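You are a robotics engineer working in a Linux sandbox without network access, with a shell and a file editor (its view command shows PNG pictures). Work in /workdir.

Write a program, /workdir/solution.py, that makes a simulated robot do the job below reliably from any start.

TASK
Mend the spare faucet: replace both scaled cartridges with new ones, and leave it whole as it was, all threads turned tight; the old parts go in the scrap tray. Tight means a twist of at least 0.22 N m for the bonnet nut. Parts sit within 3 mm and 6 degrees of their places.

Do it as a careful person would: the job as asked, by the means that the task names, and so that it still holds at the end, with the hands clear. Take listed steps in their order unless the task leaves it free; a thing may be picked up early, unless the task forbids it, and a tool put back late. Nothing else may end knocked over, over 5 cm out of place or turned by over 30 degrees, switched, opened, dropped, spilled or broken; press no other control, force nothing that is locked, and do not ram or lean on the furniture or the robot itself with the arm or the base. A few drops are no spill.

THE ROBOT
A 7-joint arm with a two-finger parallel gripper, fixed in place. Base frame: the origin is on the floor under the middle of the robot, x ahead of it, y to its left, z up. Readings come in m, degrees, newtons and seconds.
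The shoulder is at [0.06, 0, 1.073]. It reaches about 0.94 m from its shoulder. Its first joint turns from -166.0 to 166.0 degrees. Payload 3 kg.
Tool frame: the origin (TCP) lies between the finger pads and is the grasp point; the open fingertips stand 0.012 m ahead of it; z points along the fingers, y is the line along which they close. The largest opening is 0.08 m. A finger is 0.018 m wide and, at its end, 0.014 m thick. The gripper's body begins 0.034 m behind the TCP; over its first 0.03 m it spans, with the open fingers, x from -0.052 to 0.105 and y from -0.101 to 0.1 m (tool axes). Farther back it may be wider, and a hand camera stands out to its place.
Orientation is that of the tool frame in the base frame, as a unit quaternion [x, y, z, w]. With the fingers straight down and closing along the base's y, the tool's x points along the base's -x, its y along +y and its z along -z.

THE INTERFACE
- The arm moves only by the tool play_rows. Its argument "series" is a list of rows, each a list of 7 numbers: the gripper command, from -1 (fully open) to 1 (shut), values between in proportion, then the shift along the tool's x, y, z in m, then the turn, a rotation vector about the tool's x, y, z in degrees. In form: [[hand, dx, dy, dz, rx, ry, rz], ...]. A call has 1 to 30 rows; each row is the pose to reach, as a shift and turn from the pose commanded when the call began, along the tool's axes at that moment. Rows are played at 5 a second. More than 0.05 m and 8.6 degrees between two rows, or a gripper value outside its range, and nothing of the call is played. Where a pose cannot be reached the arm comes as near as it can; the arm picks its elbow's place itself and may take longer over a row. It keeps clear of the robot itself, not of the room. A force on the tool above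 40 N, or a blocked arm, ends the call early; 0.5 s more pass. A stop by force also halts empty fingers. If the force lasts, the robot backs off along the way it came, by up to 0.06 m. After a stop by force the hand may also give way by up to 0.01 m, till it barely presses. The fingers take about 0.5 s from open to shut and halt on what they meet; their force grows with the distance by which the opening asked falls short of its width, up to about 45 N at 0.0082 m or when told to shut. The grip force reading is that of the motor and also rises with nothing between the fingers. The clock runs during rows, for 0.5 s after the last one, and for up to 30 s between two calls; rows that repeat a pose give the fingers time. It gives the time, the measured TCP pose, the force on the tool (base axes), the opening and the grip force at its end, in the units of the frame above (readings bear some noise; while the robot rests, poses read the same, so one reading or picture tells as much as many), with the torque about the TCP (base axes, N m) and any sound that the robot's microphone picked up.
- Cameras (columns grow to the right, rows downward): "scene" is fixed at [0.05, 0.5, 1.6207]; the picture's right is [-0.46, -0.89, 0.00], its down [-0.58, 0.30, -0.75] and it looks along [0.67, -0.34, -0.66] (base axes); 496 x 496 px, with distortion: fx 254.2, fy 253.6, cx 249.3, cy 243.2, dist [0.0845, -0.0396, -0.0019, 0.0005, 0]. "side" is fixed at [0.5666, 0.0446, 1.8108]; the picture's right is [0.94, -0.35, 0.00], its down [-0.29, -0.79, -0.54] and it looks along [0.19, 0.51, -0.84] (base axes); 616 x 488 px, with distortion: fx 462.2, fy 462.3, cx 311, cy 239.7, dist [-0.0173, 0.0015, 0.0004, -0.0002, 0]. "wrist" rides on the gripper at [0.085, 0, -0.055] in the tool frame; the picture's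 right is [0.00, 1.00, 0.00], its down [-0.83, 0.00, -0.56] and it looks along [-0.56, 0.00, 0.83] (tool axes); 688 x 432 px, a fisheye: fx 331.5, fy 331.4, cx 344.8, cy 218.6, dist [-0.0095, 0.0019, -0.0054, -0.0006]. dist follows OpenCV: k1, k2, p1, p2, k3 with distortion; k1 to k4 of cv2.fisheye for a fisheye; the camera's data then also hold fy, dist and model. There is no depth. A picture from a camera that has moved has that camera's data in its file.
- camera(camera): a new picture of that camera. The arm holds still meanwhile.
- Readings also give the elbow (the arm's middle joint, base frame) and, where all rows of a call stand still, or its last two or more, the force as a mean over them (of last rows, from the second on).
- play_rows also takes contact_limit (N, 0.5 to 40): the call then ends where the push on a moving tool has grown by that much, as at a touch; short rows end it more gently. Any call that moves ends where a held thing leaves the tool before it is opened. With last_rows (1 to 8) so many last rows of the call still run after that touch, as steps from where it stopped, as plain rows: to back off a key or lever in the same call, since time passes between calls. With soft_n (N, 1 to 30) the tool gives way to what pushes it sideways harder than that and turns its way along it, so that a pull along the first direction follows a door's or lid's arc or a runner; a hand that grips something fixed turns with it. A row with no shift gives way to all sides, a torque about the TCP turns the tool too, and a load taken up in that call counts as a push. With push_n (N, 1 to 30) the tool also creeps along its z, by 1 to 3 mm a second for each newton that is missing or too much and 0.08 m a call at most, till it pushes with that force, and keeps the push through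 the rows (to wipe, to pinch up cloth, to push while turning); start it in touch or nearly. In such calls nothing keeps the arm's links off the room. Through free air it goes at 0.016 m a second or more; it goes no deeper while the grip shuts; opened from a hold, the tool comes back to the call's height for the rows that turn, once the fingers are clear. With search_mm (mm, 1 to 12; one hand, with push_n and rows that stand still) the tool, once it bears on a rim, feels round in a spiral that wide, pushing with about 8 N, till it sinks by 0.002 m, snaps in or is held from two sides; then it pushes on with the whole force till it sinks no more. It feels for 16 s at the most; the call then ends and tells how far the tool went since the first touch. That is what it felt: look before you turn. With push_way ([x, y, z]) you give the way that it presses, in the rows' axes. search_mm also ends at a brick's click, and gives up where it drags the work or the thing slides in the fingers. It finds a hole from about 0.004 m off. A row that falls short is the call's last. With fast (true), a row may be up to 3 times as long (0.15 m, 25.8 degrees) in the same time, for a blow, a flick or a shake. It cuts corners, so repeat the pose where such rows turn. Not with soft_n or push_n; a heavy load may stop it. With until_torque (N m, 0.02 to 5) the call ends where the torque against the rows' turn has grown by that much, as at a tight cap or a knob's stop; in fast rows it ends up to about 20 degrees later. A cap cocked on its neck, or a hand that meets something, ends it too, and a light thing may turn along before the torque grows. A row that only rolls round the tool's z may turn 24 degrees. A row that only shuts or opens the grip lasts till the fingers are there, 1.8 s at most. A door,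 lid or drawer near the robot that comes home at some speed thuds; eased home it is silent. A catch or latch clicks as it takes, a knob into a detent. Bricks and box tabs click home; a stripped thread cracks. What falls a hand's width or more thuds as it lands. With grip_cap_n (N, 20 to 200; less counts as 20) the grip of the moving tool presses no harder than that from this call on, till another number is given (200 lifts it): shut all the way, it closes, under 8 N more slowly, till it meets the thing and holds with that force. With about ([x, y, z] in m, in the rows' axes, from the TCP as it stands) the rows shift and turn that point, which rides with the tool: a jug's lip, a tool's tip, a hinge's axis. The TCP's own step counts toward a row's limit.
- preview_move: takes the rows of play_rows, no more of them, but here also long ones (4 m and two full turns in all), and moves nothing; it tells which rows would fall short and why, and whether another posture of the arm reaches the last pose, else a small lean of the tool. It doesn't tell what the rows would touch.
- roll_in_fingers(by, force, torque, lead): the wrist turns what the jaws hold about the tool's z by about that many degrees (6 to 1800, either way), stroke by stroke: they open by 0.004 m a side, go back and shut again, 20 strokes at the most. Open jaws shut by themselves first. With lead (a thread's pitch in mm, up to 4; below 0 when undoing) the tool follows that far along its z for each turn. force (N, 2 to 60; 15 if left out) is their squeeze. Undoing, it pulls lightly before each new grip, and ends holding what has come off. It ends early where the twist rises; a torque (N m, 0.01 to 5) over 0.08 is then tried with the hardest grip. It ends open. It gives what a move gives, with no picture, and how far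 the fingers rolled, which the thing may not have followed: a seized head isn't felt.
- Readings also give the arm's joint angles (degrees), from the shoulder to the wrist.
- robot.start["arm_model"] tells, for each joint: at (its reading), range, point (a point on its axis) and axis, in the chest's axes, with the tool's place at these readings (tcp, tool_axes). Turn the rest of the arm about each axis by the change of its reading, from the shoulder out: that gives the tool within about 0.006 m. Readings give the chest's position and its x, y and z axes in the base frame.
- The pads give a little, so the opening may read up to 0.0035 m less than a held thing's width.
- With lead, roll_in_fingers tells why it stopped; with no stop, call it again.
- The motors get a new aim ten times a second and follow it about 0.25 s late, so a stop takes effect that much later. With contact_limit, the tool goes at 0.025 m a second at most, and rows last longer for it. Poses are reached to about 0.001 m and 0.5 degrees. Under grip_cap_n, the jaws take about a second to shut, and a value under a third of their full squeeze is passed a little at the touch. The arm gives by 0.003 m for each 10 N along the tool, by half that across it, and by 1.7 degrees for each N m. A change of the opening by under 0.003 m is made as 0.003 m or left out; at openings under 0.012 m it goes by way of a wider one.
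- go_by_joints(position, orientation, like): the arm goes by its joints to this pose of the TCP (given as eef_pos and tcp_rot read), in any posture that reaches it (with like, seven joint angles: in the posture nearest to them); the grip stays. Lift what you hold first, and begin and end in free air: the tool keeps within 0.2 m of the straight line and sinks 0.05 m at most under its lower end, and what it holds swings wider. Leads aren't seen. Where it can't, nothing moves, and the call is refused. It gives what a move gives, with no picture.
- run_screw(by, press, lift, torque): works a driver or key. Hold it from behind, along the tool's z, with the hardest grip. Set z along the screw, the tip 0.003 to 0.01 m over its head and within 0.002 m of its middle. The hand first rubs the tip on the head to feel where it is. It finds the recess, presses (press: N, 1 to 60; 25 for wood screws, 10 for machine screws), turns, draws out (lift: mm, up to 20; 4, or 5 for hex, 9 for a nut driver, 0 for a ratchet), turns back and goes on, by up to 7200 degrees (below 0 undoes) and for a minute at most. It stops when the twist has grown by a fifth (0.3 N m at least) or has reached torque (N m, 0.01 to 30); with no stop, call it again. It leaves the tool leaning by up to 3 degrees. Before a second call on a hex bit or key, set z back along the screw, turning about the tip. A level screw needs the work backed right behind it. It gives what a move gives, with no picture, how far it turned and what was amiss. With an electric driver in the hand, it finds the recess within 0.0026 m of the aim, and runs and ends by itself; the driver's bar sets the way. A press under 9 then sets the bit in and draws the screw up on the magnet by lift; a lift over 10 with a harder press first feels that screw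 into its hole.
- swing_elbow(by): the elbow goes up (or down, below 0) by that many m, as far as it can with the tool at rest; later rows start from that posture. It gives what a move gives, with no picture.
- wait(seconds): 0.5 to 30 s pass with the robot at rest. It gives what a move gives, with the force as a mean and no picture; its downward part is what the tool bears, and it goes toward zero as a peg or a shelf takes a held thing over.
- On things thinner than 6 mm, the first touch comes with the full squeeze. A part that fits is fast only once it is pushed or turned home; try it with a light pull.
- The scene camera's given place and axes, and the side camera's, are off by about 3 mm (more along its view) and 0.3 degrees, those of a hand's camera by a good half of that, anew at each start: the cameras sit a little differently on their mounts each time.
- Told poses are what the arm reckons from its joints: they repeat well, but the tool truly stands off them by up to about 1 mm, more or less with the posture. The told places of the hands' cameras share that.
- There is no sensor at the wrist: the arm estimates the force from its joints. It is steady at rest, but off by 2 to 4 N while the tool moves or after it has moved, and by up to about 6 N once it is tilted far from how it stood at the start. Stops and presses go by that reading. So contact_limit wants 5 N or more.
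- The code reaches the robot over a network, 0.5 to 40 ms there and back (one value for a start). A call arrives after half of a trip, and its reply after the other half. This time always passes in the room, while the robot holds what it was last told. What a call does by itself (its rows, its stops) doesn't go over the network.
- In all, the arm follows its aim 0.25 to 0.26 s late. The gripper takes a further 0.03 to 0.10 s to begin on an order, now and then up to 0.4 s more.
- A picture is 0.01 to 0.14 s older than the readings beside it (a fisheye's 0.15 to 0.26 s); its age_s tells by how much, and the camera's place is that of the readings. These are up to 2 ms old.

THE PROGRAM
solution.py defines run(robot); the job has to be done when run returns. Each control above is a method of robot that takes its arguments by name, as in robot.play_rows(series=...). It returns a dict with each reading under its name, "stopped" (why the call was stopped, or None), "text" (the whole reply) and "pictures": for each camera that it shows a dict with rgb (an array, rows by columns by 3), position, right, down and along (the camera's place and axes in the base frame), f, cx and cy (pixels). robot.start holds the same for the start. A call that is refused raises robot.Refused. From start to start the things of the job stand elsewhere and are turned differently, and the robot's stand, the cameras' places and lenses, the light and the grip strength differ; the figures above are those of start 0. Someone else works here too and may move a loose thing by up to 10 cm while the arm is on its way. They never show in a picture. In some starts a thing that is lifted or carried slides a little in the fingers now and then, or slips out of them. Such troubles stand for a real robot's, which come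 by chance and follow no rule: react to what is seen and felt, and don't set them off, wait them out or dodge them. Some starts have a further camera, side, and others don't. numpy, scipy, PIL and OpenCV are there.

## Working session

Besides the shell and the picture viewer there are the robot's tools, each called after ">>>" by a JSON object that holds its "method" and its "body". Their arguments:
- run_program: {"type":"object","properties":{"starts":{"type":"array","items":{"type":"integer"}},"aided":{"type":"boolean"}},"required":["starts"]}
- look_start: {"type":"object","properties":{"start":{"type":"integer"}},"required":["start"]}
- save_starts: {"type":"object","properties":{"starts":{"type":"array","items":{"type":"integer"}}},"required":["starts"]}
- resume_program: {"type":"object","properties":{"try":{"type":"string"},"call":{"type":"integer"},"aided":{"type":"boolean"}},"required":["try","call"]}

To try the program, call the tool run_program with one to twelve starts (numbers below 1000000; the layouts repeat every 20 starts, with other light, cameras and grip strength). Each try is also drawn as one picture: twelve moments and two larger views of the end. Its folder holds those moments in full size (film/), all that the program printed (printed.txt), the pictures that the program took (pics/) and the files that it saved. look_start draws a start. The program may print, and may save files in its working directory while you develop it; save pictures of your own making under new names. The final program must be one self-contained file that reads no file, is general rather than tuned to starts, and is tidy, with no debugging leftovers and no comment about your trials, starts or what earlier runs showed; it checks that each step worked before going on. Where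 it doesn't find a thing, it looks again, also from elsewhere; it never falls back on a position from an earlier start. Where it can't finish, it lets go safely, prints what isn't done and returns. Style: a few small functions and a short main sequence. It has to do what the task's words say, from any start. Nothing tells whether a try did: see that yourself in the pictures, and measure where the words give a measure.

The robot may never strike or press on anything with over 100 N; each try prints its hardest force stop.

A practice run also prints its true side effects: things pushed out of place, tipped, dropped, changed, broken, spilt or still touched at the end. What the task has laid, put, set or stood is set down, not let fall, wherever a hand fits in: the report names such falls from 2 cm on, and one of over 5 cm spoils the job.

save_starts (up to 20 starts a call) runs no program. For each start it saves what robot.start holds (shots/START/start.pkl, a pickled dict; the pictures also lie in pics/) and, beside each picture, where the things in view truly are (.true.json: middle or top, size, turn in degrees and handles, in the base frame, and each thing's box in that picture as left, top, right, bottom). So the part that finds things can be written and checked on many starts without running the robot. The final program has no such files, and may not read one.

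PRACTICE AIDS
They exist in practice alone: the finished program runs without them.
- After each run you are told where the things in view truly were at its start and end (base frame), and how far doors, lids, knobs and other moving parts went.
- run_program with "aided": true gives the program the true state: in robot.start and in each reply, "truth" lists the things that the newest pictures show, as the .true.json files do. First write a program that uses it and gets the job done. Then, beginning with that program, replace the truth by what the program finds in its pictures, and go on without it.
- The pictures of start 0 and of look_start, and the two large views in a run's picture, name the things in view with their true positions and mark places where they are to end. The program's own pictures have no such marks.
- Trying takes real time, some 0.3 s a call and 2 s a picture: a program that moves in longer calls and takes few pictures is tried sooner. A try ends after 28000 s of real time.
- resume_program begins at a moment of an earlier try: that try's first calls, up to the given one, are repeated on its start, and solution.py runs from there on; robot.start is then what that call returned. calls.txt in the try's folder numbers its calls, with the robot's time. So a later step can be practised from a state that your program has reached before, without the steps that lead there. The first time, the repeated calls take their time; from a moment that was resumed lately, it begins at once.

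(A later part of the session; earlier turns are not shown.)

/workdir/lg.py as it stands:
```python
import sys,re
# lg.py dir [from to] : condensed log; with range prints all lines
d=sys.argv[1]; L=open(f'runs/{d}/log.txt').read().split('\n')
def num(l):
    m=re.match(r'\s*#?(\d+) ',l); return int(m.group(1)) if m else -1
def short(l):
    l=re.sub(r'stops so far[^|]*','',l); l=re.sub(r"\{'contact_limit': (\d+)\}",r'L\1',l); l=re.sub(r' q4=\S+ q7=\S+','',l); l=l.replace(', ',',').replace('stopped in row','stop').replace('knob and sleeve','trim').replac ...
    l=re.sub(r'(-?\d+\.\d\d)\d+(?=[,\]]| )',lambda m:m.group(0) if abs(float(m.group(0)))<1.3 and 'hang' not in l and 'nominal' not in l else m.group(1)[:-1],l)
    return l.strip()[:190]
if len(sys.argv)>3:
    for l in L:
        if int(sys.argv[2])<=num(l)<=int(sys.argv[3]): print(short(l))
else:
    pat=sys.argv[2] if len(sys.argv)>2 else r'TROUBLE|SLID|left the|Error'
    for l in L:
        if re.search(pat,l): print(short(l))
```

>>> {"method": "run_program", "body": {"starts": [0,2,3,6,9,12,15,17], "aided": true}}

```text
start 0: the program ran to its end; ended at 696 s after 358 calls; force stops 0; side effects: none; picture: runs/063_start0/film.png
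truly, at the start (base frame, m): spare faucet middle [0.606, 0.457, 0.919], turned -86.0 degrees; brass cartridge middle [0.648, 0.632, 0.9], turned -70.0 degrees; trim sleeve middle [0.629, 0.534, 0.928], turned -86.0 degrees; brass cartridge middle [0.701, 0.651, 0.9], turned -70.0 degrees; trim sleeve middle [0.641, 0.385, 0.928], turned -86.0 degrees; hot knob middle [0.629, 0.534, 0.968], turned -86.0 degrees; cold knob middle [0.641, 0.385, 0.968], turned -86.0 degrees; scrap tray top [0.636, 0.237, 0.864], turned -103.0 degrees; scrap tray middle [0.636, 0.237, 0.872], turned -103.0 degrees; salt crock middle [0.818, 0.235, 0.898], turned -90.0 degrees
truly, at the end (base frame, m): spare faucet middle [0.606, 0.457, 0.919], turned -85.0 degrees; brass cartridge middle [0.556, 0.326, 0.894], turned -57.0 degrees; trim sleeve middle [0.527, 0.642, 0.882], turned -86.0 degrees; brass cartridge middle [0.55, 0.492, 0.869], turned -14.0 degrees; trim sleeve middle [0.641, 0.385, 0.928], turned -85.0 degrees; bonnet nut middle [0.525, 0.362, 0.873], turned -90.0 degrees; hot knob middle [0.529, 0.64, 0.921], turned -86.0 degrees; cold knob middle [0.641, 0.385, 0.968], turned -85.0 degrees; scaled cartridge middle [0.646, 0.235, 0.898], turned -83.0 degrees; scrap tray top [0.636, 0.237, 0.864], turned -103.0 degrees; scrap tray middle [0.636, 0.237, 0.872], turned -103.0 degrees; glass blending bowl middle [0.812, 0.372, 0.885], turned -90.0 degrees; vitamin tablet middle [0.776, 0.574, 0.867], turned -90.0 degrees; cartridge holder middle [0.673, 0.642, 0.871], turned -71.0 degrees; tablet press lever middle [0.943, 0.48, 1.017], turned to 95.0 degrees (shut 0.0, open 95.0); vitamin tablet middle [0.776, 0.602, 0.867], turned -90.0 degrees
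truly, parts that move: tablet press lever turns from 0 (shut) to 95 (open) degrees: 95 at the start, 95 to 95 on the way, 95 at the end; saturday morning lid turns from 0 (shut) to 110 (open) degrees: -0 at the start, -0 to -0 on the way, -0 at the end; friday morning lid turns from 0 (shut) to 110 (open) degrees: -0 at the start, -0 to -0 on the way, -0 at the end; top right bench drawer slides from 0 (shut) to 359 (open) mm: 0 at the start, 0 to 0 on the way, 0 at the end
Not mended: the cold and the hot side, because the new cartridge could not be dealt with.
cpu 233

start 2: the program ran to its end; ended at 1125 s after 708 calls; force stops 0; side effects: fc nut hot on the floor; picture: runs/063_start2/film.png
truly, at the start (base frame, m): spare faucet middle [0.459, 0.497, 0.919], turned -95.0 degrees; brass cartridge middle [0.58, 0.725, 0.894], turned 117.0 degrees; trim sleeve middle [0.495, 0.569, 0.928], turned -95.0 degrees; brass cartridge middle [0.351, 0.663, 0.894], turned 19.0 degrees; trim sleeve middle [0.481, 0.42, 0.928], turned -95.0 degrees; hot knob middle [0.495, 0.569, 0.968], turned -95.0 degrees; cold knob middle [0.481, 0.42, 0.968], turned -95.0 degrees; scrap tray top [0.478, 0.272, 0.864], turned -92.0 degrees; scrap tray middle [0.478, 0.272, 0.872], turned -92.0 degrees; salt crock middle [0.668, 0.285, 0.898], turned -90.0 degrees
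truly, at the end (base frame, m): spare faucet middle [0.458, 0.498, 0.919], turned -95.0 degrees; brass cartridge middle [0.58, 0.725, 0.894], turned 117.0 degrees; trim sleeve middle [0.405, 0.715, 0.882], turned -95.0 degrees; brass cartridge middle [0.495, 0.571, 0.94], turned 32.0 degrees; trim sleeve middle [0.481, 0.42, 0.928], turned -95.0 degrees; bonnet nut middle [0.351, 0.601, 0.013], turned -112.0 degrees; hot knob middle [0.406, 0.714, 0.921], turned -95.0 degrees; cold knob middle [0.481, 0.42, 0.968], turned -95.0 degrees; scaled cartridge middle [0.481, 0.265, 0.898], turned -95.0 degrees; scrap tray top [0.478, 0.272, 0.864], turned -92.0 degrees; cartridge holder middle [0.505, 0.695, 0.871], turned -90.0 degrees; vitamin tablet middle [0.626, 0.624, 0.867], turned -90.0 degrees; vitamin tablet middle [0.626, 0.652, 0.867], turned -90.0 degrees; calcium tablet middle [0.654, 0.624, 0.867], turned -90.0 degrees; tablet dish middle [0.64, 0.65, 0.868], turned -90.0 degrees; vitamin tablet middle [0.626, 0.68, 0.867], turned -90.0 degrees
truly, parts that move: tablet press lever turns from 0 (shut) to 95 (open) degrees: 95 at the start, 95 to 95 on the way, 95 at the end; saturday morning lid turns from 0 (shut) to 110 (open) degrees: -0 at the start, -0 to -0 on the way, -0 at the end; friday morning lid turns from 0 (shut) to 110 (open) degrees: -0 at the start, -0 to -0 on the way, -0 at the end; top right bench drawer slides from 0 (shut) to 359 (open) mm: 0 at the start, 0 to 0 on the way, 0 at the end; thursday morning lid turns from 0 (shut) to 110 (open) degrees: -0 at the start, -0 to -0 on the way, -0 at the end; mirror dimmer turns from 0 (shut) to 120 (open) degrees: 0 at the start, 0 to 0 on the way, 0 at the end; wednesday morning lid turns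 from 0 (shut) to 110 (open) degrees: -0 at the start, -0 to -0 on the way, -0 at the end
Not mended: the cold and the hot side, because the bonnet nut could not be dealt with.
cpu 283

start 3: the program ran to its end; ended at 983 s after 515 calls; force stops 2, the hardest at 46 N; side effects: none; picture: runs/063_start3/film.png
truly, at the start (base frame, m): spare faucet middle [0.478, 0.494, 0.919], turned -93.0 degrees; brass cartridge middle [0.408, 0.665, 0.894], turned -14.0 degrees; trim sleeve middle [0.512, 0.568, 0.928], turned -93.0 degrees; brass cartridge middle [0.624, 0.601, 0.894], turned -172.0 degrees; trim sleeve middle [0.504, 0.418, 0.928], turned -93.0 degrees; hot knob middle [0.512, 0.568, 0.968], turned -93.0 degrees; cold knob middle [0.504, 0.418, 0.968], turned -93.0 degrees; scrap tray top [0.467, 0.284, 0.864], turned -93.0 degrees; scrap tray middle [0.467, 0.284, 0.872], turned -93.0 degrees
truly, at the end (base frame, m): spare faucet middle [0.478, 0.494, 0.919], turned -93.0 degrees; brass cartridge middle [0.408, 0.665, 0.894], turned -14.0 degrees; trim sleeve middle [0.512, 0.568, 0.928], turned -89.0 degrees; brass cartridge middle [0.512, 0.568, 0.94], turned -170.0 degrees; trim sleeve middle [0.504, 0.418, 0.928], turned -93.0 degrees; hot knob middle [0.512, 0.568, 0.968], turned -92.0 degrees; cold knob middle [0.504, 0.418, 0.968], turned -93.0 degrees; scaled cartridge middle [0.473, 0.28, 0.898], turned -93.0 degrees; scrap tray top [0.467, 0.284, 0.864], turned -93.0 degrees; cartridge holder middle [0.555, 0.695, 0.871], turned -90.0 degrees; vitamin tablet middle [0.676, 0.624, 0.867], turned -90.0 degrees; vitamin tablet middle [0.676, 0.652, 0.867], turned -90.0 degrees; tablet dish middle [0.69,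 0.65, 0.868], turned -90.0 degrees; vitamin tablet middle [0.676, 0.68, 0.867], turned -90.0 degrees; calcium tablet middle [0.704, 0.624, 0.867], turned -90.0 degrees; calcium tablet middle [0.704, 0.652, 0.867], turned -90.0 degrees
truly, parts that move: saturday morning lid turns from 0 (shut) to 110 (open) degrees: -0 at the start, -0 to -0 on the way, -0 at the end; top right bench drawer slides from 0 (shut) to 359 (open) mm: 0 at the start, 0 to 0 on the way, 0 at the end; tablet press lever turns from 0 (shut) to 95 (open) degrees: 95 at the start, 95 to 95 on the way, 95 at the end; friday morning lid turns from 0 (shut) to 110 (open) degrees: -0 at the start, -0 to -0 on the way, -0 at the end; thursday morning lid turns from 0 (shut) to 110 (open) degrees: -0 at the start, -0 to -0 on the way, -0 at the end; mirror dimmer turns from 0 (shut) to 120 (open) degrees: 0 at the start, 0 to 0 on the way, 0 at the end; wednesday morning lid turns from 0 (shut) to 110 (open) degrees: -0 at the start, -0 to -0 on the way, -0 at the end
Not mended: the cold and the hot side, because one side is enough.
cpu 187

start 6: the program ran to its end; ended at 779 s after 428 calls; force stops 0; side effects: none; picture: runs/063_start6/film.png
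truly, at the start (base frame, m): spare faucet middle [0.535, 0.47, 0.919], turned -80.0 degrees; brass cartridge middle [0.667, 0.36, 0.894], turned 94.0 degrees; trim sleeve middle [0.551, 0.549, 0.928], turned -80.0 degrees; brass cartridge middle [0.607, 0.659, 0.9], turned -95.0 degrees; trim sleeve middle [0.576, 0.401, 0.928], turned -80.0 degrees; hot knob middle [0.551, 0.549, 0.968], turned -80.0 degrees; cold knob middle [0.576, 0.401, 0.968], turned -80.0 degrees; scrap tray top [0.555, 0.244, 0.864], turned -93.0 degrees
truly, at the end (base frame, m): spare faucet middle [0.533, 0.47, 0.919], turned -80.0 degrees; brass cartridge middle [0.667, 0.36, 0.894], turned 94.0 degrees; trim sleeve middle [0.55, 0.549, 0.928], turned -80.0 degrees; brass cartridge middle [0.549, 0.549, 0.94], turned -26.0 degrees; trim sleeve middle [0.576, 0.401, 0.928], turned -80.0 degrees; hot knob middle [0.549, 0.549, 0.968], turned -81.0 degrees; cold knob middle [0.576, 0.401, 0.968], turned -80.0 degrees; scaled cartridge middle [0.555, 0.243, 0.898], turned -81.0 degrees; scrap tray top [0.555, 0.244, 0.864], turned -93.0 degrees; cartridge holder middle [0.579, 0.662, 0.871], turned -95.0 degrees; vitamin tablet middle [0.726, 0.574, 0.867], turned -90.0 degrees; vitamin tablet middle [0.726, 0.602, 0.867], turned -90.0 degrees; vitamin tablet middle [0.726, 0.63, 0.867], turned -90.0 degrees; tablet dish middle [0.74, 0.6, 0.868], turned -90.0 degrees; calcium tablet middle [0.754, 0.574, 0.867], turned -90.0 degrees; calcium tablet middle [0.754, 0.602, 0.867], turned -90.0 degrees
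truly, parts that move: tablet press lever turns from 0 (shut) to 95 (open) degrees: 95 at the start, 95 to 95 on the way, 95 at the end; saturday morning lid turns from 0 (shut) to 110 (open) degrees: -0 at the start, -0 to -0 on the way, -0 at the end; friday morning lid turns from 0 (shut) to 110 (open) degrees: -0 at the start, -0 to -0 on the way, -0 at the end; top right bench drawer slides from 0 (shut) to 359 (open) mm: 0 at the start, 0 to 0 on the way, 0 at the end; thursday morning lid turns from 0 (shut) to 110 (open) degrees: -0 at the start, -0 to -0 on the way, -0 at the end; wednesday morning lid turns from 0 (shut) to 110 (open) degrees: -0 at the start, -0 to -0 on the way, -0 at the end
Not mended: the cold and the hot side, because one side is enough.
cpu 130

start 9: the program ran to its end; ended at 777 s after 433 calls; force stops 0; side effects: none; picture: runs/063_start9/film.png
truly, at the start (base frame, m): spare faucet middle [0.518, 0.367, 0.919], turned -86.0 degrees; brass cartridge middle [0.546, 0.557, 0.9], turned -66.0 degrees; trim sleeve middle [0.543, 0.443, 0.928], turned -86.0 degrees; brass cartridge middle [0.441, 0.585, 0.894], turned 159.0 degrees; trim sleeve middle [0.553, 0.294, 0.928], turned -86.0 degrees; hot knob middle [0.543, 0.443, 0.968], turned -86.0 degrees; cold knob middle [0.553, 0.294, 0.968], turned -86.0 degrees; scrap tray top [0.51, 0.157, 0.864], turned -82.0 degrees; scrap tray middle [0.51, 0.157, 0.872], turned -82.0 degrees; salt crock middle [0.718, 0.135, 0.898], turned -90.0 degrees; glass blending bowl middle [0.712, 0.272, 0.885], turned -90.0 degrees
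truly, at the end (base frame, m): spare faucet middle [0.518, 0.367, 0.919], turned -86.0 degrees; brass cartridge middle [0.543, 0.444, 0.94], turned -52.0 degrees; trim sleeve middle [0.544, 0.444, 0.928], turned -87.0 degrees; brass cartridge middle [0.441, 0.585, 0.894], turned 159.0 degrees; trim sleeve middle [0.553, 0.294, 0.928], turned -86.0 degrees; hot knob middle [0.543, 0.443, 0.968], turned -87.0 degrees; cold knob middle [0.553, 0.294, 0.968], turned -86.0 degrees; scaled cartridge middle [0.519, 0.154, 0.898], turned -87.0 degrees; scrap tray top [0.51, 0.157, 0.864], turned -82.0 degrees; cartridge holder middle [0.569, 0.567, 0.871], turned -64.0 degrees; vitamin tablet middle [0.676, 0.474, 0.867], turned -90.0 degrees; vitamin tablet middle [0.676, 0.502, 0.867], turned -90.0 degrees; vitamin tablet middle [0.676, 0.53, 0.867], turned -90.0 degrees; tablet dish middle [0.69, 0.5, 0.868], turned -90.0 degrees; calcium tablet middle [0.704, 0.474, 0.867], turned -90.0 degrees; calcium tablet middle [0.704, 0.502, 0.867], turned -90.0 degrees
truly, parts that move: tablet press lever turns from 0 (shut) to 95 (open) degrees: 95 at the start, 95 to 95 on the way, 95 at the end; saturday morning lid turns from 0 (shut) to 110 (open) degrees: -0 at the start, -0 to -0 on the way, -0 at the end; friday morning lid turns from 0 (shut) to 110 (open) degrees: -0 at the start, -0 to -0 on the way, -0 at the end; thursday morning lid turns from 0 (shut) to 110 (open) degrees: -0 at the start, -0 to -0 on the way, -0 at the end; top right bench drawer slides from 0 (shut) to 359 (open) mm: 0 at the start, 0 to 0 on the way, 0 at the end; mirror dimmer turns from 0 (shut) to 120 (open) degrees: 0 at the start, 0 to 0 on the way, 0 at the end; wednesday morning lid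 turns from 0 (shut) to 110 (open) degrees: -0 at the start, -0 to -0 on the way, -0 at the end
Not mended: the cold and the hot side, because one side is enough.
cpu 138

start 12: the program ran to its end; ended at 1963 s after 1136 calls; force stops 0; side effects: none; picture: runs/063_start12/film.png
truly, at the start (base frame, m): spare faucet middle [0.433, 0.504, 0.919], turned -84.0 degrees; brass cartridge middle [0.498, 0.692, 0.9], turned -96.0 degrees; trim sleeve middle [0.454, 0.582, 0.928], turned -84.0 degrees; brass cartridge middle [0.57, 0.381, 0.894], turned -172.0 degrees; trim sleeve middle [0.471, 0.433, 0.928], turned -84.0 degrees; hot knob middle [0.454, 0.582, 0.968], turned -84.0 degrees; cold knob middle [0.471, 0.433, 0.968], turned -84.0 degrees; scrap tray top [0.436, 0.29, 0.864], turned -98.0 degrees; scrap tray middle [0.436, 0.29, 0.872], turned -98.0 degrees; cartridge holder middle [0.526, 0.689, 0.871], turned -96.0 degrees
truly, at the end (base frame, m): spare faucet middle [0.433, 0.505, 0.919], turned -83.0 degrees; brass cartridge middle [0.454, 0.583, 0.94], turned 97.0 degrees; trim sleeve middle [0.454, 0.583, 0.928], turned -80.0 degrees; brass cartridge middle [0.57, 0.381, 0.894], turned -172.0 degrees; trim sleeve middle [0.471, 0.434, 0.928], turned -83.0 degrees; hot knob middle [0.454, 0.583, 0.968], turned -80.0 degrees; cold knob middle [0.471, 0.434, 0.968], turned -83.0 degrees; scaled cartridge middle [0.442, 0.287, 0.898], turned -83.0 degrees; scrap tray top [0.436, 0.29, 0.864], turned -98.0 degrees; cartridge holder middle [0.526, 0.69, 0.871], turned -96.0 degrees; vitamin tablet middle [0.626, 0.624, 0.867], turned -90.0 degrees; vitamin tablet middle [0.626, 0.652, 0.867], turned -90.0 degrees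; vitamin tablet middle [0.626, 0.68, 0.867], turned -90.0 degrees; tablet dish middle [0.64, 0.65, 0.868], turned -90.0 degrees; calcium tablet middle [0.654, 0.624, 0.867], turned -90.0 degrees; calcium tablet middle [0.654, 0.652, 0.867], turned -90.0 degrees
truly, parts that move: saturday morning lid turns from 0 (shut) to 110 (open) degrees: -0 at the start, -0 to -0 on the way, -0 at the end; friday morning lid turns from 0 (shut) to 110 (open) degrees: -0 at the start, -0 to -0 on the way, -0 at the end; tablet press lever turns from 0 (shut) to 95 (open) degrees: 95 at the start, 95 to 95 on the way, 95 at the end; top right bench drawer slides from 0 (shut) to 359 (open) mm: 0 at the start, 0 to 0 on the way, 0 at the end
Not mended: the cold and the hot side, because the hot knob could not be dealt with.
cpu 663

start 15: the program ran to its end; ended at 641 s after 386 calls; force stops 0; side effects: fc cartridge hot on the floor; picture: runs/063_start15/film.png
truly, at the start (base frame, m): spare faucet middle [0.561, 0.344, 0.919], turned -90.0 degrees; brass cartridge middle [0.517, 0.544, 0.894], turned 35.0 degrees; trim sleeve middle [0.592, 0.419, 0.928], turned -90.0 degrees; brass cartridge middle [0.466, 0.582, 0.894], turned -33.0 degrees; trim sleeve middle [0.591, 0.269, 0.928], turned -90.0 degrees; hot knob middle [0.592, 0.419, 0.968], turned -90.0 degrees; cold knob middle [0.591, 0.269, 0.968], turned -90.0 degrees; scrap tray top [0.517, 0.126, 0.864], turned -84.0 degrees; scrap tray middle [0.517, 0.126, 0.872], turned -84.0 degrees
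truly, at the end (base frame, m): spare faucet middle [0.561, 0.345, 0.919], turned -90.0 degrees; brass cartridge middle [0.325, 0.581, 0.009], turned 179.0 degrees; trim sleeve middle [0.481, 0.475, 0.882], turned -90.0 degrees; brass cartridge middle [0.466, 0.582, 0.894], turned -33.0 degrees; trim sleeve middle [0.591, 0.27, 0.928], turned -90.0 degrees; bonnet nut middle [0.487, 0.257, 0.873], turned -149.0 degrees; hot knob middle [0.481, 0.475, 0.921], turned -91.0 degrees; cold knob middle [0.591, 0.27, 0.968], turned -90.0 degrees; scaled cartridge middle [0.525, 0.122, 0.898], turned -89.0 degrees; scrap tray top [0.517, 0.126, 0.864], turned -84.0 degrees; cartridge holder middle [0.605, 0.546, 0.871], turned -91.0 degrees; vitamin tablet middle [0.726, 0.474, 0.867], turned -90.0 degrees; vitamin tablet middle [0.726, 0.502, 0.867], turned -90.0 degrees; calcium tablet middle [0.754, 0.474, 0.867], turned -90.0 degrees; tablet dish middle [0.74, 0.5, 0.868], turned -90.0 degrees; vitamin tablet middle [0.726, 0.53, 0.867], turned -90.0 degrees
truly, parts that move: tablet press lever turns from 0 (shut) to 95 (open) degrees: 95 at the start, 95 to 95 on the way, 95 at the end; saturday morning lid turns from 0 (shut) to 110 (open) degrees: -0 at the start, -0 to -0 on the way, -0 at the end; friday morning lid turns from 0 (shut) to 110 (open) degrees: -0 at the start, -0 to -0 on the way, -0 at the end; top right bench drawer slides from 0 (shut) to 359 (open) mm: 0 at the start, 0 to 0 on the way, 0 at the end; thursday morning lid turns from 0 (shut) to 110 (open) degrees: -0 at the start, -0 to -0 on the way, -0 at the end
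Not mended: the cold and the hot side, because the new cartridge could not be dealt with.
cpu 164

start 17: the program ran to its end; ended at 779 s after 464 calls; force stops 0; side effects: fc cartridge hot on the floor; picture: runs/063_start17/film.png
truly, at the start (base frame, m): spare faucet middle [0.524, 0.46, 0.919], turned -92.0 degrees; brass cartridge middle [0.526, 0.644, 0.9], turned -105.0 degrees; trim sleeve middle [0.556, 0.534, 0.928], turned -92.0 degrees; brass cartridge middle [0.654, 0.338, 0.894], turned 147.0 degrees; trim sleeve middle [0.551, 0.384, 0.928], turned -92.0 degrees; hot knob middle [0.556, 0.534, 0.968], turned -92.0 degrees; cold knob middle [0.551, 0.384, 0.968], turned -92.0 degrees; scrap tray top [0.608, 0.229, 0.864], turned -86.0 degrees; scrap tray middle [0.608, 0.229, 0.872], turned -86.0 degrees
truly, at the end (base frame, m): 
truly, parts that move: saturday morning lid turns from 0 (shut) to 110 (open) degrees: -0 at the start, -0 to -0 on the way, -0 at the end; top right bench drawer slides from 0 (shut) to 359 (open) mm: 0 at the start, 0 to 0 on the way, 0 at the end; friday morning lid turns from 0 (shut) to 110 (open) degrees: -0 at the start, -0 to -0 on the way, -0 at the end; tablet press lever turns from 0 (shut) to 95 (open) degrees: 95 at the start, 95 to 95 on the way, 95 at the end; thursday morning lid turns from 0 (shut) to 110 (open) degrees: -0 at the start, -0 to -0 on the way, -0 at the end; second right bench drawer slides from 0 (shut) to 359 (open) mm: 0 at the start, 0 to 0 on the way, 0 at the end
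Not mended: the cold and the hot side, because the new cartridge could not be dealt with.
cpu 178
```

```bash
cd /workdir; echo == 12; python3 lg.py 063_start12 'TROUBLE|DROPPED|found|GAVE|SHIFTED|drag \[|top ' | cut -c1-140; echo == 3; grep "passed its limit" runs/063_start3/log.txt | cut -c1-200
```

```text
== 12
#49 [79] SHIFTED hot trim park
#100 [178] SHIFTED bonnet nut park
#124 [223] SHIFTED scaled scrap
#135 [244] DROPPED offer new [0.4793,0.642,0.9822]
#135 [244] TROUBLE offer new the part slipped out of the fingers
#162 [276] found new [0.396,0.696,0.8654,84.75,90.0,0.1814] [0.454,0.5832,0.9073,0.0,0.0,0.1245] [0.4018,0.7082,0.8639,264.0,90.0,0.1211] [0
#179 [308] found new [0.454,0.5824,0.9076,0.0,0.0,0.1364] [0.6185,0.1068,0.8658,351.75,90.0,0.1249] [0.617,0.1098,0.8684,-8.25,90.0,0.1207] 
#179 [308] TROUBLE recover the new is nowhere to be seen
#206 [347] found new [0.3953,0.6987,0.8624,83.25,90.0,0.1644] [0.4548,0.5842,0.9064,0.0,0.0,0.1221] [0.402,0.709,0.8632,264.0,90.0,0.1147] [
#223 [378] found new [0.4535,0.5822,0.9092,0.0,0.0,0.1383] [0.6143,0.115,0.8729,354.0,90.0,0.1101] [0.6143,0.115,0.8729,-6.0,90.0,0.1101] [0
#223 [378] TROUBLE recover the new is nowhere to be seen
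#250 [417] found new [0.396,0.6987,0.8643,84.0,90.0,0.1931] [0.4543,0.5839,0.9077,0.0,0.0,0.1425] [0.4018,0.7082,0.8654,264.0,90.0,0.1175] [
#269 [469] SHIFTED hot trim park
#356 [615] top new 0.0015
#361 [623] top new 0.0017
#367 [632] top new 0.0016
#367 [632] TROUBLE push the new is not home
#394 [665] found new [0.4542,0.5821,0.9051,0.0,0.0,0.2809] [0.454,0.5796,0.9278,0.0,0.0,0.0755] [0.8272,0.3872,0.8662,0.0,0.0,0.0425] [0.266
#446 [765] top new -0.0013
#446 [765] SHIFTED new push_on
#446 [765] TROUBLE grasp bonnet nut the hand has no room at the bonnet nut
#473 [797] found bonnet nut [0.5576,0.6263,0.8602,86.0,0.0,0.8222] [0.5585,0.6267,0.8587,0.0,0.0,0.7015] [0.5583,0.6265,0.8598,0.0,180.0,0.5
#491 [846] SHIFTED hot trim park
#502 [864] DROPPED offer bonnet [0.5392,0.6178,0.9833]
#502 [864] TROUBLE offer bonnet nut the part slipped out of the fingers
#529 [897] found bonnet nut [0.556,0.6108,0.8617,38.25,90.0,0.7651] [0.5553,0.6095,0.8628,221.25,90.0,0.5686] [0.5613,0.615,0.8617,0.0,180.0
#625 [1086] SHIFTED bonnet nut screw_on
#650 [1128] top hot trim 0.0018
#657 [1138] top hot trim 0.0019
#663 [1147] top hot trim 0.0018
#663 [1147] TROUBLE push the hot trim is not home
#690 [1179] found hot trim [0.4548,0.5833,0.9064,0.0,0.0,0.6358] [0.4546,0.5841,0.9318,0.0,0.0,0.1894] [0.495,0.683,0.8643,0.0,0.0,0.052] [0
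#707 [1220] SHIFTED hot knob park
#725 [1250] SHIFTED sleeve push_on
#745 [1284] top hot knob 0.0017
#752 [1294] top hot knob 0.0016
#759 [1303] top hot knob 0.0017
#759 [1303] TROUBLE push the hot knob is not home
#786 [1336] found hot knob [0.4536,0.5846,0.9524,0.0,0.0,0.88] [0.5187,0.7075,0.8572,90.75,40.0,0.3298] [0.507,0.6907,0.8744,89.25,40.0,0.28
#822 [1415] top hot knob 0.0017
#829 [1425] top hot knob 0.0017
#836 [1435] top hot knob 0.0018
#836 [1435] TROUBLE push the hot knob is not home
#863 [1467] found hot knob [0.4535,0.5844,0.9521,0.0,0.0,0.8974] [0.5087,0.7017,0.8624,90.75,40.0,0.3238] [0.503,0.6922,0.8729,91.5,40.0,0.2
#899 [1547] top hot knob 0.0019
#905 [1556] top hot knob 0.0019
#912 [1566] top hot knob 0.0017
#912 [1566] TROUBLE push the hot knob is not home
#939 [1597] found hot knob [0.454,0.5847,0.9518,0.0,0.0,0.8824] [0.5177,0.7067,0.8579,93.0,40.0,0.3035] [0.5107,0.6897,0.8726,90.75,40.0,0.2
#971 [1671] top hot knob 0.0018
#978 [1681] top hot knob 0.0018
#985 [1691] top hot knob 0.0018
#985 [1691] TROUBLE push the hot knob is not home
#1012 [1722] found hot knob [0.4531,0.5843,0.9524,0.0,0.0,0.8781] [0.5082,0.7035,0.8606,95.25,40.0,0.3155] [0.498,0.6972,0.8692,87.75,40.0,0
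#1041 [1794] top hot knob 0.0017
#1048 [1804] top hot knob 0.0019
#1055 [1814] top hot knob 0.0019
#1055 [1814] TROUBLE push the hot knob is not home
#1082 [1846] found hot knob [0.4528,0.5845,0.9536,0.0,0.0,0.8686] [0.4438,0.5832,0.9706,0.0,0.0,0.3483] [0.517,0.7035,0.8606,92.25,40.0,0.28
#1122 [1940] top hot knob 0.0018
#1128 [1950] top hot knob 0.002
#1135 [1959] top hot knob 0.0019
#1135 [1959] TROUBLE push the hot knob is not home
#1135 [1959] GAVE UP hot knob push_on
#1135 [1959] GAVE UP hot trim push_on
== 3
123 [230.6] grasp bonnet nut n=12  p=[0.4947, 0.691, 0.928] yaw=-49.2 lean=49.5 F=[-0.7, -1.3, 2.1] Mz=-0.17 w=0.0477 gf=0.0 q4=54.0 q7=80.6 stopped in row 9: the force on the tool passed its limit at
285 [528.3] set bonnet nut n=2 {'contact_limit': 12} p=[0.7273, 0.4446, 0.9094] yaw=135.6 lean=10.1 F=[1.0, -0.6, 1.8] Mz=-0.09 w=0.0344 gf=40.9 q4=47.1 q7=-94.2 stopped in row 2: the force on the too
```

```bash
cd /workdir; python3 lg.py 063_start12 345 361; python3 lg.py 063_start12 436 446; python3 lg.py 063_start12 644 650; python3 lg.py 063_start12 26 32; for k in new "hot knob and" "cold knob and"; do grep -h "top $k" runs/05[37]*/log.txt runs/06[23]*/log.txt | awk '{printf "%.1f\n", $NF*1000}' | sort -n | uniq -c | awk '{printf "%s:%s ", $2,$1}'; echo; done
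```

```text
345 [601.0] push n=25 L22 p=[0.4537,0.5844,0.9636] yaw=109.3 lean=-0.6 F=[0.3,-2.5,16.8] Mz=-0.16 w=0.0079 gf=30.3
346 [601.7] push n=1  p=[0.4537,0.5845,0.9636] yaw=109.3 lean=-0.6 F=[0.4,-2.3,16.8] Mz=-0.16 w=0.0079 gf=30.2
347 [603.0] push n=1  p=[0.4536,0.5845,0.9635] yaw=109.3 lean=-0.6 F=[-0.2,-1.0,2.1] Mz=-0.19 w=0.0209 gf=0.0
348 [604.4] push n=4  p=[0.453,0.5839,0.9944] yaw=109.3 lean=-0.3 F=[-0.6,-1.0,-0.7] Mz=-0.23 w=0.0209 gf=0.1
349 [605.3] push n=2  p=[0.4541,0.585,1.0037] yaw=109.3 lean=-0.8 F=[-0.4,-1.6,-0.7] Mz=-0.29 w=0.0209 gf=0.1
350 [606.2] push n=1  p=[0.4535,0.5846,1.0034] yaw=109.4 lean=-0.7 F=[0.3,-1.7,-0.1] Mz=-0.29 w=0.0 gf=23.8
351 [607.1] push n=2 L12 p=[0.4547,0.5839,0.9989] yaw=109.3 lean=-0.2 F=[1.1,-1.2,0.6] Mz=-0.14 w=0.0 gf=23.7
352 [608.1] push n=2 L12 p=[0.4536,0.5838,0.998] yaw=109.3 lean=-0.2 F=[1.8,-0.9,0.6] Mz=-0.13 w=0.0 gf=24.0
353 [609.5] push n=3 L6 p=[0.4541,0.5849,0.9884] yaw=109.3 lean=0.4 F=[2.1,1.8,2.3] Mz=-0.02 w=0.0 gf=23.1 stop 2: TOUCH
354 [613.4] push n=25 L25 p=[0.4541,0.5845,0.9884] yaw=109.4 lean=-0.1 F=[1.7,2.1,5.8] Mz=-0.09 w=0.0 gf=23.2 stop 17: TOUCH
355 [614.1] push n=1  p=[0.4536,0.5841,0.9882] yaw=109.4 lean=0.2 F=[3.0,2.6,5.8] Mz=-0.1 w=0.0 gf=24.0
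356 [615.0] push n=2  p=[0.4543,0.5836,1.0028] yaw=109.4 lean=0.2 F=[2.4,1.4,1.5] Mz=-0.2 w=0.0 gf=23.6
#356 [615] top new 0.0015
357 [615.8] push n=1  p=[0.4542,0.5837,1.003] yaw=109.4 lean=0.2 F=[2.5,1.3,1.5] Mz=-0.22 w=0.0 gf=23.1
358 [617.3] push n=3 L6 p=[0.4533,0.585,0.9884] yaw=109.4 lean=-0.1 F=[0.1,-0.1,0.4] Mz=-0.38 w=0.0 gf=23.4 stop 2: TOUCH
359 [621.6] push n=25 L29 p=[0.4543,0.5845,0.9885] yaw=109.4 lean=-0.4 F=[-1.2,-0.8,4.7] Mz=-0.29 w=0.0 gf=23.4 stop 19: TOUCH
360 [622.3] push n=1  p=[0.4537,0.5837,0.9884] yaw=109.4 lean=-0.1 F=[0.3,0.1,4.9] Mz=-0.26 w=0.0 gf=23.0
361 [623.2] push n=2  p=[0.4538,0.5841,1.0041] yaw=109.3 lean=0.0 F=[0.2,-1.0,1.6] Mz=-0.11 w=0.0 gf=23.4
#361 [623] top new 0.0017
436 [751.8] push n=25 L22 p=[0.4533,0.5809,0.9632] yaw=41.3 lean=0.3 F=[0.2,-0.4,12.3] Mz=-0.09 w=0.0078 gf=29.5
437 [752.5] push n=1  p=[0.4533,0.5809,0.9632] yaw=41.3 lean=0.3 F=[0.1,-0.2,12.2] Mz=-0.1 w=0.0078 gf=30.4
438 [753.8] push n=1  p=[0.4533,0.5809,0.9632] yaw=41.3 lean=0.3 F=[1.4,0.8,0.4] Mz=-0.09 w=0.0208 gf=0.0
439 [755.1] push n=4  p=[0.4533,0.5809,0.9951] yaw=41.3 lean=0.6 F=[1.9,-0.4,1.1] Mz=-0.32 w=0.0208 gf=0.1
440 [756.1] push n=2  p=[0.4536,0.5807,1.0027] yaw=41.3 lean=0.3 F=[0.8,-0.9,0.8] Mz=-0.26 w=0.0208 gf=0.0
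441 [757.0] push n=1  p=[0.4536,0.5808,1.0027] yaw=41.3 lean=0.3 F=[0.7,-0.9,0.8] Mz=-0.28 w=0.0 gf=23.7
442 [757.9] push n=2 L12 p=[0.4534,0.5817,0.9989] yaw=41.3 lean=0.3 F=[1.0,-0.3,-0.1] Mz=-0.15 w=0.0 gf=23.3
443 [759.5] push n=3 L6 p=[0.4533,0.5819,0.9855] yaw=41.3 lean=-0.1 F=[1.0,-1.1,4.1] Mz=-0.01 w=0.0 gf=23.8 stop 2: TOUCH
444 [763.5] push n=25 L25 p=[0.4536,0.5814,0.9854] yaw=41.2 lean=-0.6 F=[1.3,-1.8,3.2] Mz=-0.04 w=0.0 gf=23.3 stop 17: TOUCH
445 [764.2] push n=1  p=[0.4537,0.5814,0.9854] yaw=41.3 lean=-0.2 F=[1.9,-0.3,2.7] Mz=-0.08 w=0.0 gf=23.3
446 [765.1] push n=2  p=[0.453,0.5809,1.0028] yaw=41.3 lean=0.0 F=[1.5,0.2,1.3] Mz=-0.37 w=0.0 gf=23.5
#446 [765] top new -0.0013
#446 [765] SHIFTED new push_on
#446 [765] grip bonnet nut [0.5546,0.6264,0.8862,76.0,0.0] 0 part [0.5546,0.6264,0.8602,86.0,0.0]
#446 [765] TROUBLE grasp bonnet nut the hand has no room at the bonnet nut
644 [1119.0] push n=1  p=[0.4538,0.5845,1.0112] yaw=26.0 lean=0.4 F=[0.4,2.0,0.4] Mz=-0.09 w=0.0 gf=23.5
645 [1120.0] push n=2 L12 p=[0.4547,0.585,1.0102] yaw=26.0 lean=0.4 F=[0.7,2.6,0.2] Mz=-0.15 w=0.0 gf=23.4
646 [1120.9] push n=2 L12 p=[0.4543,0.584,1.0098] yaw=26.0 lean=-0.2 F=[1.4,1.5,0.2] Mz=-0.02 w=0.0 gf=23.5
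647 [1122.2] push n=3 L6 p=[0.4544,0.5841,1.0003] yaw=26.0 lean=-0.2 F=[1.8,1.7,0.4] Mz=0.01 w=0.0 gf=23.5 stop 2: TOUCH
648 [1126.2] push n=25 L25 p=[0.4559,0.5841,0.9991] yaw=25.9 lean=0.0 F=[1.5,-1.1,2.3] Mz=0.01 w=0.0 gf=23.7 heard: snap | stop 18: TOUCH
649 [1126.9] push n=1  p=[0.4564,0.5848,0.999] yaw=26.0 lean=-0.0 F=[0.6,-0.9,1.8] Mz=-0.02 w=0.0 gf=22.9
650 [1127.9] push n=2  p=[0.4547,0.5844,1.0143] yaw=26.0 lean=-0.2 F=[1.7,-0.1,0.1] Mz=0.01 w=0.0 gf=23.4
#650 [1128] top hot trim 0.0018
27 [29.9]  n=4  p=[0.4719,0.4329,1.023] yaw=141.7 lean=0.0 F=[-0.9,0.2,1.1] Mz=-0.16 w=0.08 gf=0.1
28 [31.2]  n=1  p=[0.4719,0.433,1.0229] yaw=141.7 lean=0.1 F=[-0.7,0.3,1.1] Mz=-0.16 w=0.0 gf=23.1
29 [32.6]  n=2 L12 p=[0.4722,0.4331,1.0065] yaw=141.7 lean=0.1 F=[-0.2,0.6,1.6] Mz=0.03 w=0.0 gf=23.4
30 [33.8]  n=3 L6 p=[0.472,0.4326,0.9972] yaw=141.7 lean=0.1 F=[-0.5,-1.1,1.1] Mz=0.08 w=0.0 gf=23.3 stop 1: TOUCH
31 [34.8]  n=2  p=[0.4721,0.4336,1.0114] yaw=141.7 lean=0.0 F=[-0.3,-1.9,-0.5] Mz=-0.04 w=0.0 gf=23.1
#31 [35] mount [1.9,-0.0108,-2.7,5.8,0.8703,1.7] [[0.4718,0.4334,0.9512],[0.4548,0.5826,0.9512]] 3.0 ERR [0.8,0.4,0.2] t0 ERR [0.8,0.6,0.2] t0
#31 [35] spare [0.57,0.3812,0.8602,0.0,0.0] 0.4654
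#31 [35] spare [0.4988,0.6925,0.8662,0.0,0.0] 0.3064
#31 [35] grip hot trim [0.4548,0.5826,0.9537,55.8,0.0] 5 part [0.4548,0.5826,0.9062,0.0,0.0]
32 [50.4] grasp hot trim n=1  p=[0.472,0.4336,1.0112] yaw=141.7 lean=0.1 F=[-0.4,-1.7,-0.5] Mz=-0.04 w=0.0602 gf=0.0
-1.3:1 -0.7:1 -0.6:1 -0.5:1 -0.4:1 -0.3:2 -0.2:6 -0.1:5 0.0:6 0.1:4 0.2:4 0.3:2 0.4:4 0.5:2 0.6:5 0.7:2 0.8:3 0.9:5 1.0:1 1.4:1 1.5:1 1.6:1 1.7:2 2.5:1 2.6:1 
-0.8:1 -0.5:2 -0.4:1 -0.3:2 -0.2:5 -0.1:7 0.0:3 0.1:2 0.2:4 0.3:2 1.8:2 1.9:1 
-0.2:5 -0.1:3 0.0:8 0.1:2 0.2:2 0.3:2 
```

```bash
cd /workdir; grep -h "heard" runs/057*/log.txt | sed 's/^[0-9]* \[[0-9.]*\] \(.*\) n=.*heard: \([a-z, ]*\).*/\1 :: \2/' | sort | uniq -c | sort -rn | head; grep "top new 0.002[56]\|top new 0.0014\|top new cartridge 0.002[56]\|top new cartridge 0.0014" runs/05[37]*/log.txt runs/06[23]*/log.txt; ls runs/063_start12; sed -n '353p;443p;647p;30p' runs/063_start12/calls.txt | cut -c1-200
```

```text
     24 push :: snap 
     12 lift hot knob and sleeve :: pop
     12 lift cold knob and sleeve :: pop
      1 offer cold knob and sleeve :: thud 
runs/053_start508/log.txt:   #359 [636] top new cartridge 0.0026
runs/053_start519/log.txt:   #351 [622] top new cartridge 0.0025
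runs/057_start520/log.txt:   #404 [763] top new cartridge 0.0014
calls.txt
film
film.png
keep.pkl
log.txt
pics
printed.txt
shots.pkl
solution.py
30 33.8 s play_rows
353 609.5 s play_rows
443 759.5 s play_rows
647 1122.2 s play_rows
```

```bash
cd /workdir; python3 lg.py 063_start3 120 126; python3 lg.py 063_start3 281 288; ls runs/063_start12/film | head -20
```

```text
#120 [203] found bonnet nut [0.4945,0.705,0.8597,0.0,180.0,0.5484] [0.495,0.7045,0.8597,0.0,0.0,0.4665] [0.49,0.7027,0.8567,340.5,90.0,0.3879] [0.4935,0.7025,0.8571,95.25,90.0,0.3565]
#120 [203] grip bonnet nut [0.4945,0.705,0.8857,-49.5,50.0] 1 part [0.4945,0.705,0.8597,0.0,180.0]
121 [222.6] grasp bonnet nut n=1  p=[0.4731,0.4648,1.0816] yaw=132.1 lean=-0.0 F=[0.9,1.1,1.0] Mz=0.02 w=0.0477 gf=0.0
#121 [223] hazard 0.1461
122 [228.3] grasp bonnet nut n=22  p=[0.4744,0.6283,0.9898] yaw=-21.9 lean=42.5 F=[0.9,0.5,1.2] Mz=0.1 w=0.0477 gf=0.0
123 [230.6] grasp bonnet nut n=12  p=[0.4947,0.691,0.928] yaw=-49.2 lean=49.5 F=[-0.7,-1.3,2.1] Mz=-0.17 w=0.0477 gf=0.0 stop 9: the force on the tool passed its limit at 46 N (the readings 
#123 [231] TROUBLE grasp bonnet nut the hand was held up on its way
124 [231.3] recover n=1  p=[0.4946,0.691,0.9279] yaw=-49.2 lean=49.5 F=[-0.1,-1.2,2.0] Mz=-0.09 w=0.0605 gf=0.2
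125 [232.6] recover n=4  p=[0.4952,0.691,0.9675] yaw=-49.2 lean=49.5 F=[1.6,-0.5,1.8] Mz=-0.01 w=0.0605 gf=0.1
126 [233.5] recover n=1  p=[0.4952,0.6909,0.9676] yaw=-49.3 lean=49.9 F=[1.3,0.1,2.0] Mz=0.11 w=0.0797 gf=0.1
281 [524.2] set bonnet nut n=22  p=[0.7277,0.4466,0.9222] yaw=135.9 lean=10.0 F=[0.4,0.2,5.2] Mz=-0.06 w=0.0344 gf=41.0
282 [525.5] set bonnet nut n=4  p=[0.7278,0.4461,0.9215] yaw=135.5 lean=10.0 F=[0.6,1.9,8.2] Mz=0.09 w=0.0344 gf=40.6
#283 [526] nominal [-2.4,-0.0,12.4] 190.0 ERR [-0.3,0.4,-0.2] t179
#283 [526] hang bonnet nut [-0.0,-1.1,0.1] 0.6222
284 [527.2] set bonnet nut n=2 L12 p=[0.7297,0.4494,0.9192] yaw=135.5 lean=9.9 F=[2.3,0.3,4.1] Mz=-0.09 w=0.0344 gf=40.8 stop 2: TOUCH
285 [528.3] set bonnet nut n=2 L12 p=[0.7273,0.4446,0.9094] yaw=135.6 lean=10.1 F=[1.0,-0.6,1.8] Mz=-0.09 w=0.0344 gf=40.9 stop 2: the force on the tool passed its limit at 40 N (the reading
286 [529.6] set bonnet nut n=17 L5 p=[0.7271,0.4446,0.9094] yaw=135.6 lean=10.1 F=[0.7,-0.5,1.6] Mz=0.04 w=0.0344 gf=40.6 stop 4: TOUCH
#286 [530] gap [-0.5984,-0.2045,23.5]
287 [530.7] set bonnet nut n=3  p=[0.7273,0.4442,0.9458] yaw=135.6 lean=10.1 F=[1.0,0.1,0.2] Mz=0.11 w=0.0344 gf=41.9
#287 [531] spot bonnet nut [0.465,0.715,0.8597,195.6,10.0] room 2 t180
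#287 [531] hazard 0.0165
288 [538.0] set bonnet nut n=22  p=[0.6549,0.5171,0.9639] yaw=-164.4 lean=9.9 F=[1.5,1.4,0.3] Mz=-0.01 w=0.0344 gf=40.9
00_0s.png
01_60s.png
02_120s.png
03_189s.png
04_302s.png
05_466s.png
06_650s.png
07_860s.png
08_1073s.png
09_1328s.png
10_1661s.png
11_1963s.png
```

```bash
cd /workdir; grep -h "\] hazard" runs/05[37]*/log.txt | awk '{printf "%.2f\n", $NF}' | sort -n | uniq -c | awk '{printf "%s:%s ", $2,$1}'; echo; python3 lg.py 053_start508 352 368 | cut -c1-150;  python3 lg.py 057_start520 400 412 | cut -c1-150
```

```text
0.01:5 0.02:2 0.03:3 0.04:2 0.05:1 0.06:1 0.07:1 0.08:3 0.09:1 0.10:1 0.11:1 0.12:3 0.13:2 0.14:1 0.15:1 0.17:1 0.19:1 0.21:1 0.24:2 
352 [625.5] push n=3  p=[0.5035,0.4254,1.0022] yaw=63.9 lean=0.2 F=[-1.1,-0.9,1.0] Mz=0.0 w=0.021 gf=0.1
353 [626.4] push n=1  p=[0.5035,0.4254,1.0021] yaw=63.9 lean=0.1 F=[-0.7,-0.7,1.0] Mz=0.0 w=0.0 gf=26.5
354 [627.3] push n=2 L12 p=[0.5042,0.4257,0.9992] yaw=63.8 lean=0.2 F=[0.9,-1.9,3.1] Mz=-0.02 w=0.0 gf=26.8
355 [628.3] push n=3 L6 p=[0.5043,0.4261,0.9991] yaw=63.9 lean=0.3 F=[-0.4,-0.9,2.1] Mz=0.04 w=0.0 gf=26.1 stop 1: TOUCH
356 [633.9] push n=25 L25 p=[0.5057,0.4266,0.9886] yaw=63.8 lean=-0.4 F=[1.3,-0.7,20.7] Mz=0.03 w=0.0 gf=26.1
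357 [634.6] push n=1  p=[0.5056,0.4267,0.9885] yaw=63.8 lean=-0.4 F=[1.1,-0.7,20.8] Mz=0.03 w=0.0 gf=26.4
358 [635.5] push n=2  p=[0.5021,0.4239,0.991] yaw=63.8 lean=0.2 F=[-0.1,-0.6,1.0] Mz=0.07 w=0.0 gf=26.2
359 [636.4] push n=2  p=[0.5048,0.4254,1.0033] yaw=63.8 lean=0.2 F=[0.8,-1.1,0.1] Mz=-0.07 w=0.0 gf=26.5
#359 [636] top new 0.0026
360 [637.1] push n=1  p=[0.5047,0.4255,1.0032] yaw=63.8 lean=0.2 F=[0.9,-0.8,0.1] Mz=-0.08 w=0.0 gf=26.8
361 [638.1] push n=2 L12 p=[0.5037,0.4258,0.9985] yaw=63.8 lean=0.2 F=[0.4,-1.0,1.5] Mz=0.01 w=0.0 gf=26.8
362 [639.0] push n=2 L12 p=[0.5038,0.4255,0.997] yaw=63.8 lean=-0.3 F=[0.0,-0.6,1.3] Mz=0.01 w=0.0 gf=26.8
363 [640.3] push n=3 L6 p=[0.5041,0.4258,0.9887] yaw=63.9 lean=0.1 F=[0.2,-0.9,1.8] Mz=0.02 w=0.0 gf=26.6 stop 2: TOUCH
364 [645.0] push n=25 L29 p=[0.5051,0.4258,0.9868] yaw=63.8 lean=-0.3 F=[-0.4,-1.2,4.4] Mz=-0.01 w=0.0 gf=26.4 stop 21: TOUCH
365 [645.7] push n=1  p=[0.5046,0.4254,0.9868] yaw=64.2 lean=-0.3 F=[1.2,-0.6,3.5] Mz=-0.01 w=0.0 gf=26.7
366 [646.7] push n=2  p=[0.5037,0.4253,1.0019] yaw=63.8 lean=0.1 F=[0.8,-1.2,1.2] Mz=-0.01 w=0.0 gf=26.4
#366 [647] top new 0.0009
#366 [647] grip bonnet nut [0.6141,0.4161,0.8859,172.3,0.0] 5 part [0.6141,0.4161,0.8599,172.3,0.0]
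367 [648.0] grasp bonnet nut n=1  p=[0.5037,0.4253,1.002] yaw=63.8 lean=0.1 F=[0.5,-1.2,1.2] Mz=-0.01 w=0.0479 gf=0.1
368 [653.1] grasp bonnet nut n=22  p=[0.6145,0.4153,0.9599] yaw=172.2 lean=0.1 F=[-0.4,-1.9,1.7] Mz=-0.11 w=0.0479 gf=0.2
400 [754.8] push n=2 L12 p=[0.6409,0.3845,1.0024] yaw=47.0 lean=-0.0 F=[0.0,0.0,0.9] Mz=0.2 w=0.0 gf=28.5
401 [756.1] push n=3 L6 p=[0.6405,0.3848,0.9906] yaw=47.0 lean=0.0 F=[0.6,0.9,1.7] Mz=0.32 w=0.0 gf=28.3 stop 2: TOUCH
402 [761.4] push n=25 L25 p=[0.6424,0.3855,0.9874] yaw=47.0 lean=-0.4 F=[0.3,-0.3,5.3] Mz=0.2 w=0.0 gf=28.5 stop 24: TOUCH
403 [762.1] push n=1  p=[0.6412,0.3842,0.9874] yaw=47.0 lean=-0.0 F=[0.9,0.8,3.5] Mz=0.3 w=0.0 gf=28.5
404 [763.0] push n=2  p=[0.6412,0.3843,1.0065] yaw=47.0 lean=0.0 F=[-0.2,-0.2,-0.4] Mz=0.13 w=0.0 gf=29.1
#404 [763] top new 0.0014
405 [763.8] push n=1  p=[0.6411,0.3844,1.0066] yaw=47.0 lean=0.0 F=[-0.2,-0.1,-0.4] Mz=0.14 w=0.0 gf=28.7
406 [764.8] push n=2 L12 p=[0.641,0.3844,0.9995] yaw=47.0 lean=0.0 F=[0.7,0.3,1.9] Mz=0.15 w=0.0 gf=28.7
407 [766.2] push n=3 L6 p=[0.6407,0.385,0.9872] yaw=47.0 lean=-0.0 F=[-0.6,0.8,0.6] Mz=0.16 w=0.0 gf=28.6 stop 2: TOUCH
408 [770.7] push n=25 L29 p=[0.6408,0.3855,0.987] yaw=47.0 lean=-0.2 F=[-1.2,-0.6,5.2] Mz=0.04 w=0.0 gf=27.9 stop 20: TOUCH
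409 [771.4] push n=1  p=[0.6414,0.3848,0.987] yaw=47.0 lean=-0.3 F=[-1.3,0.2,4.7] Mz=0.15 w=0.0 gf=28.2
410 [772.4] push n=2  p=[0.6405,0.3853,1.0028] yaw=47.0 lean=0.2 F=[0.8,0.3,0.9] Mz=0.28 w=0.0 gf=28.4
#410 [772] top new 0.001
#410 [772] grip bonnet nut [0.5319,0.6025,0.8855,180.4,0.0] 5 part [0.5319,0.6025,0.8595,180.4,0.0]
411 [773.9] grasp bonnet nut n=1  p=[0.6406,0.3853,1.003] yaw=47.0 lean=0.2 F=[0.7,0.2,0.9] Mz=0.26 w=0.048 gf=0.1
412 [779.1] grasp bonnet nut n=22  p=[0.5318,0.6019,1.0188] yaw=-179.7 lean=0.1 F=[0.5,-0.3,0.7] Mz=0.03 w=0.048 gf=0.1
```

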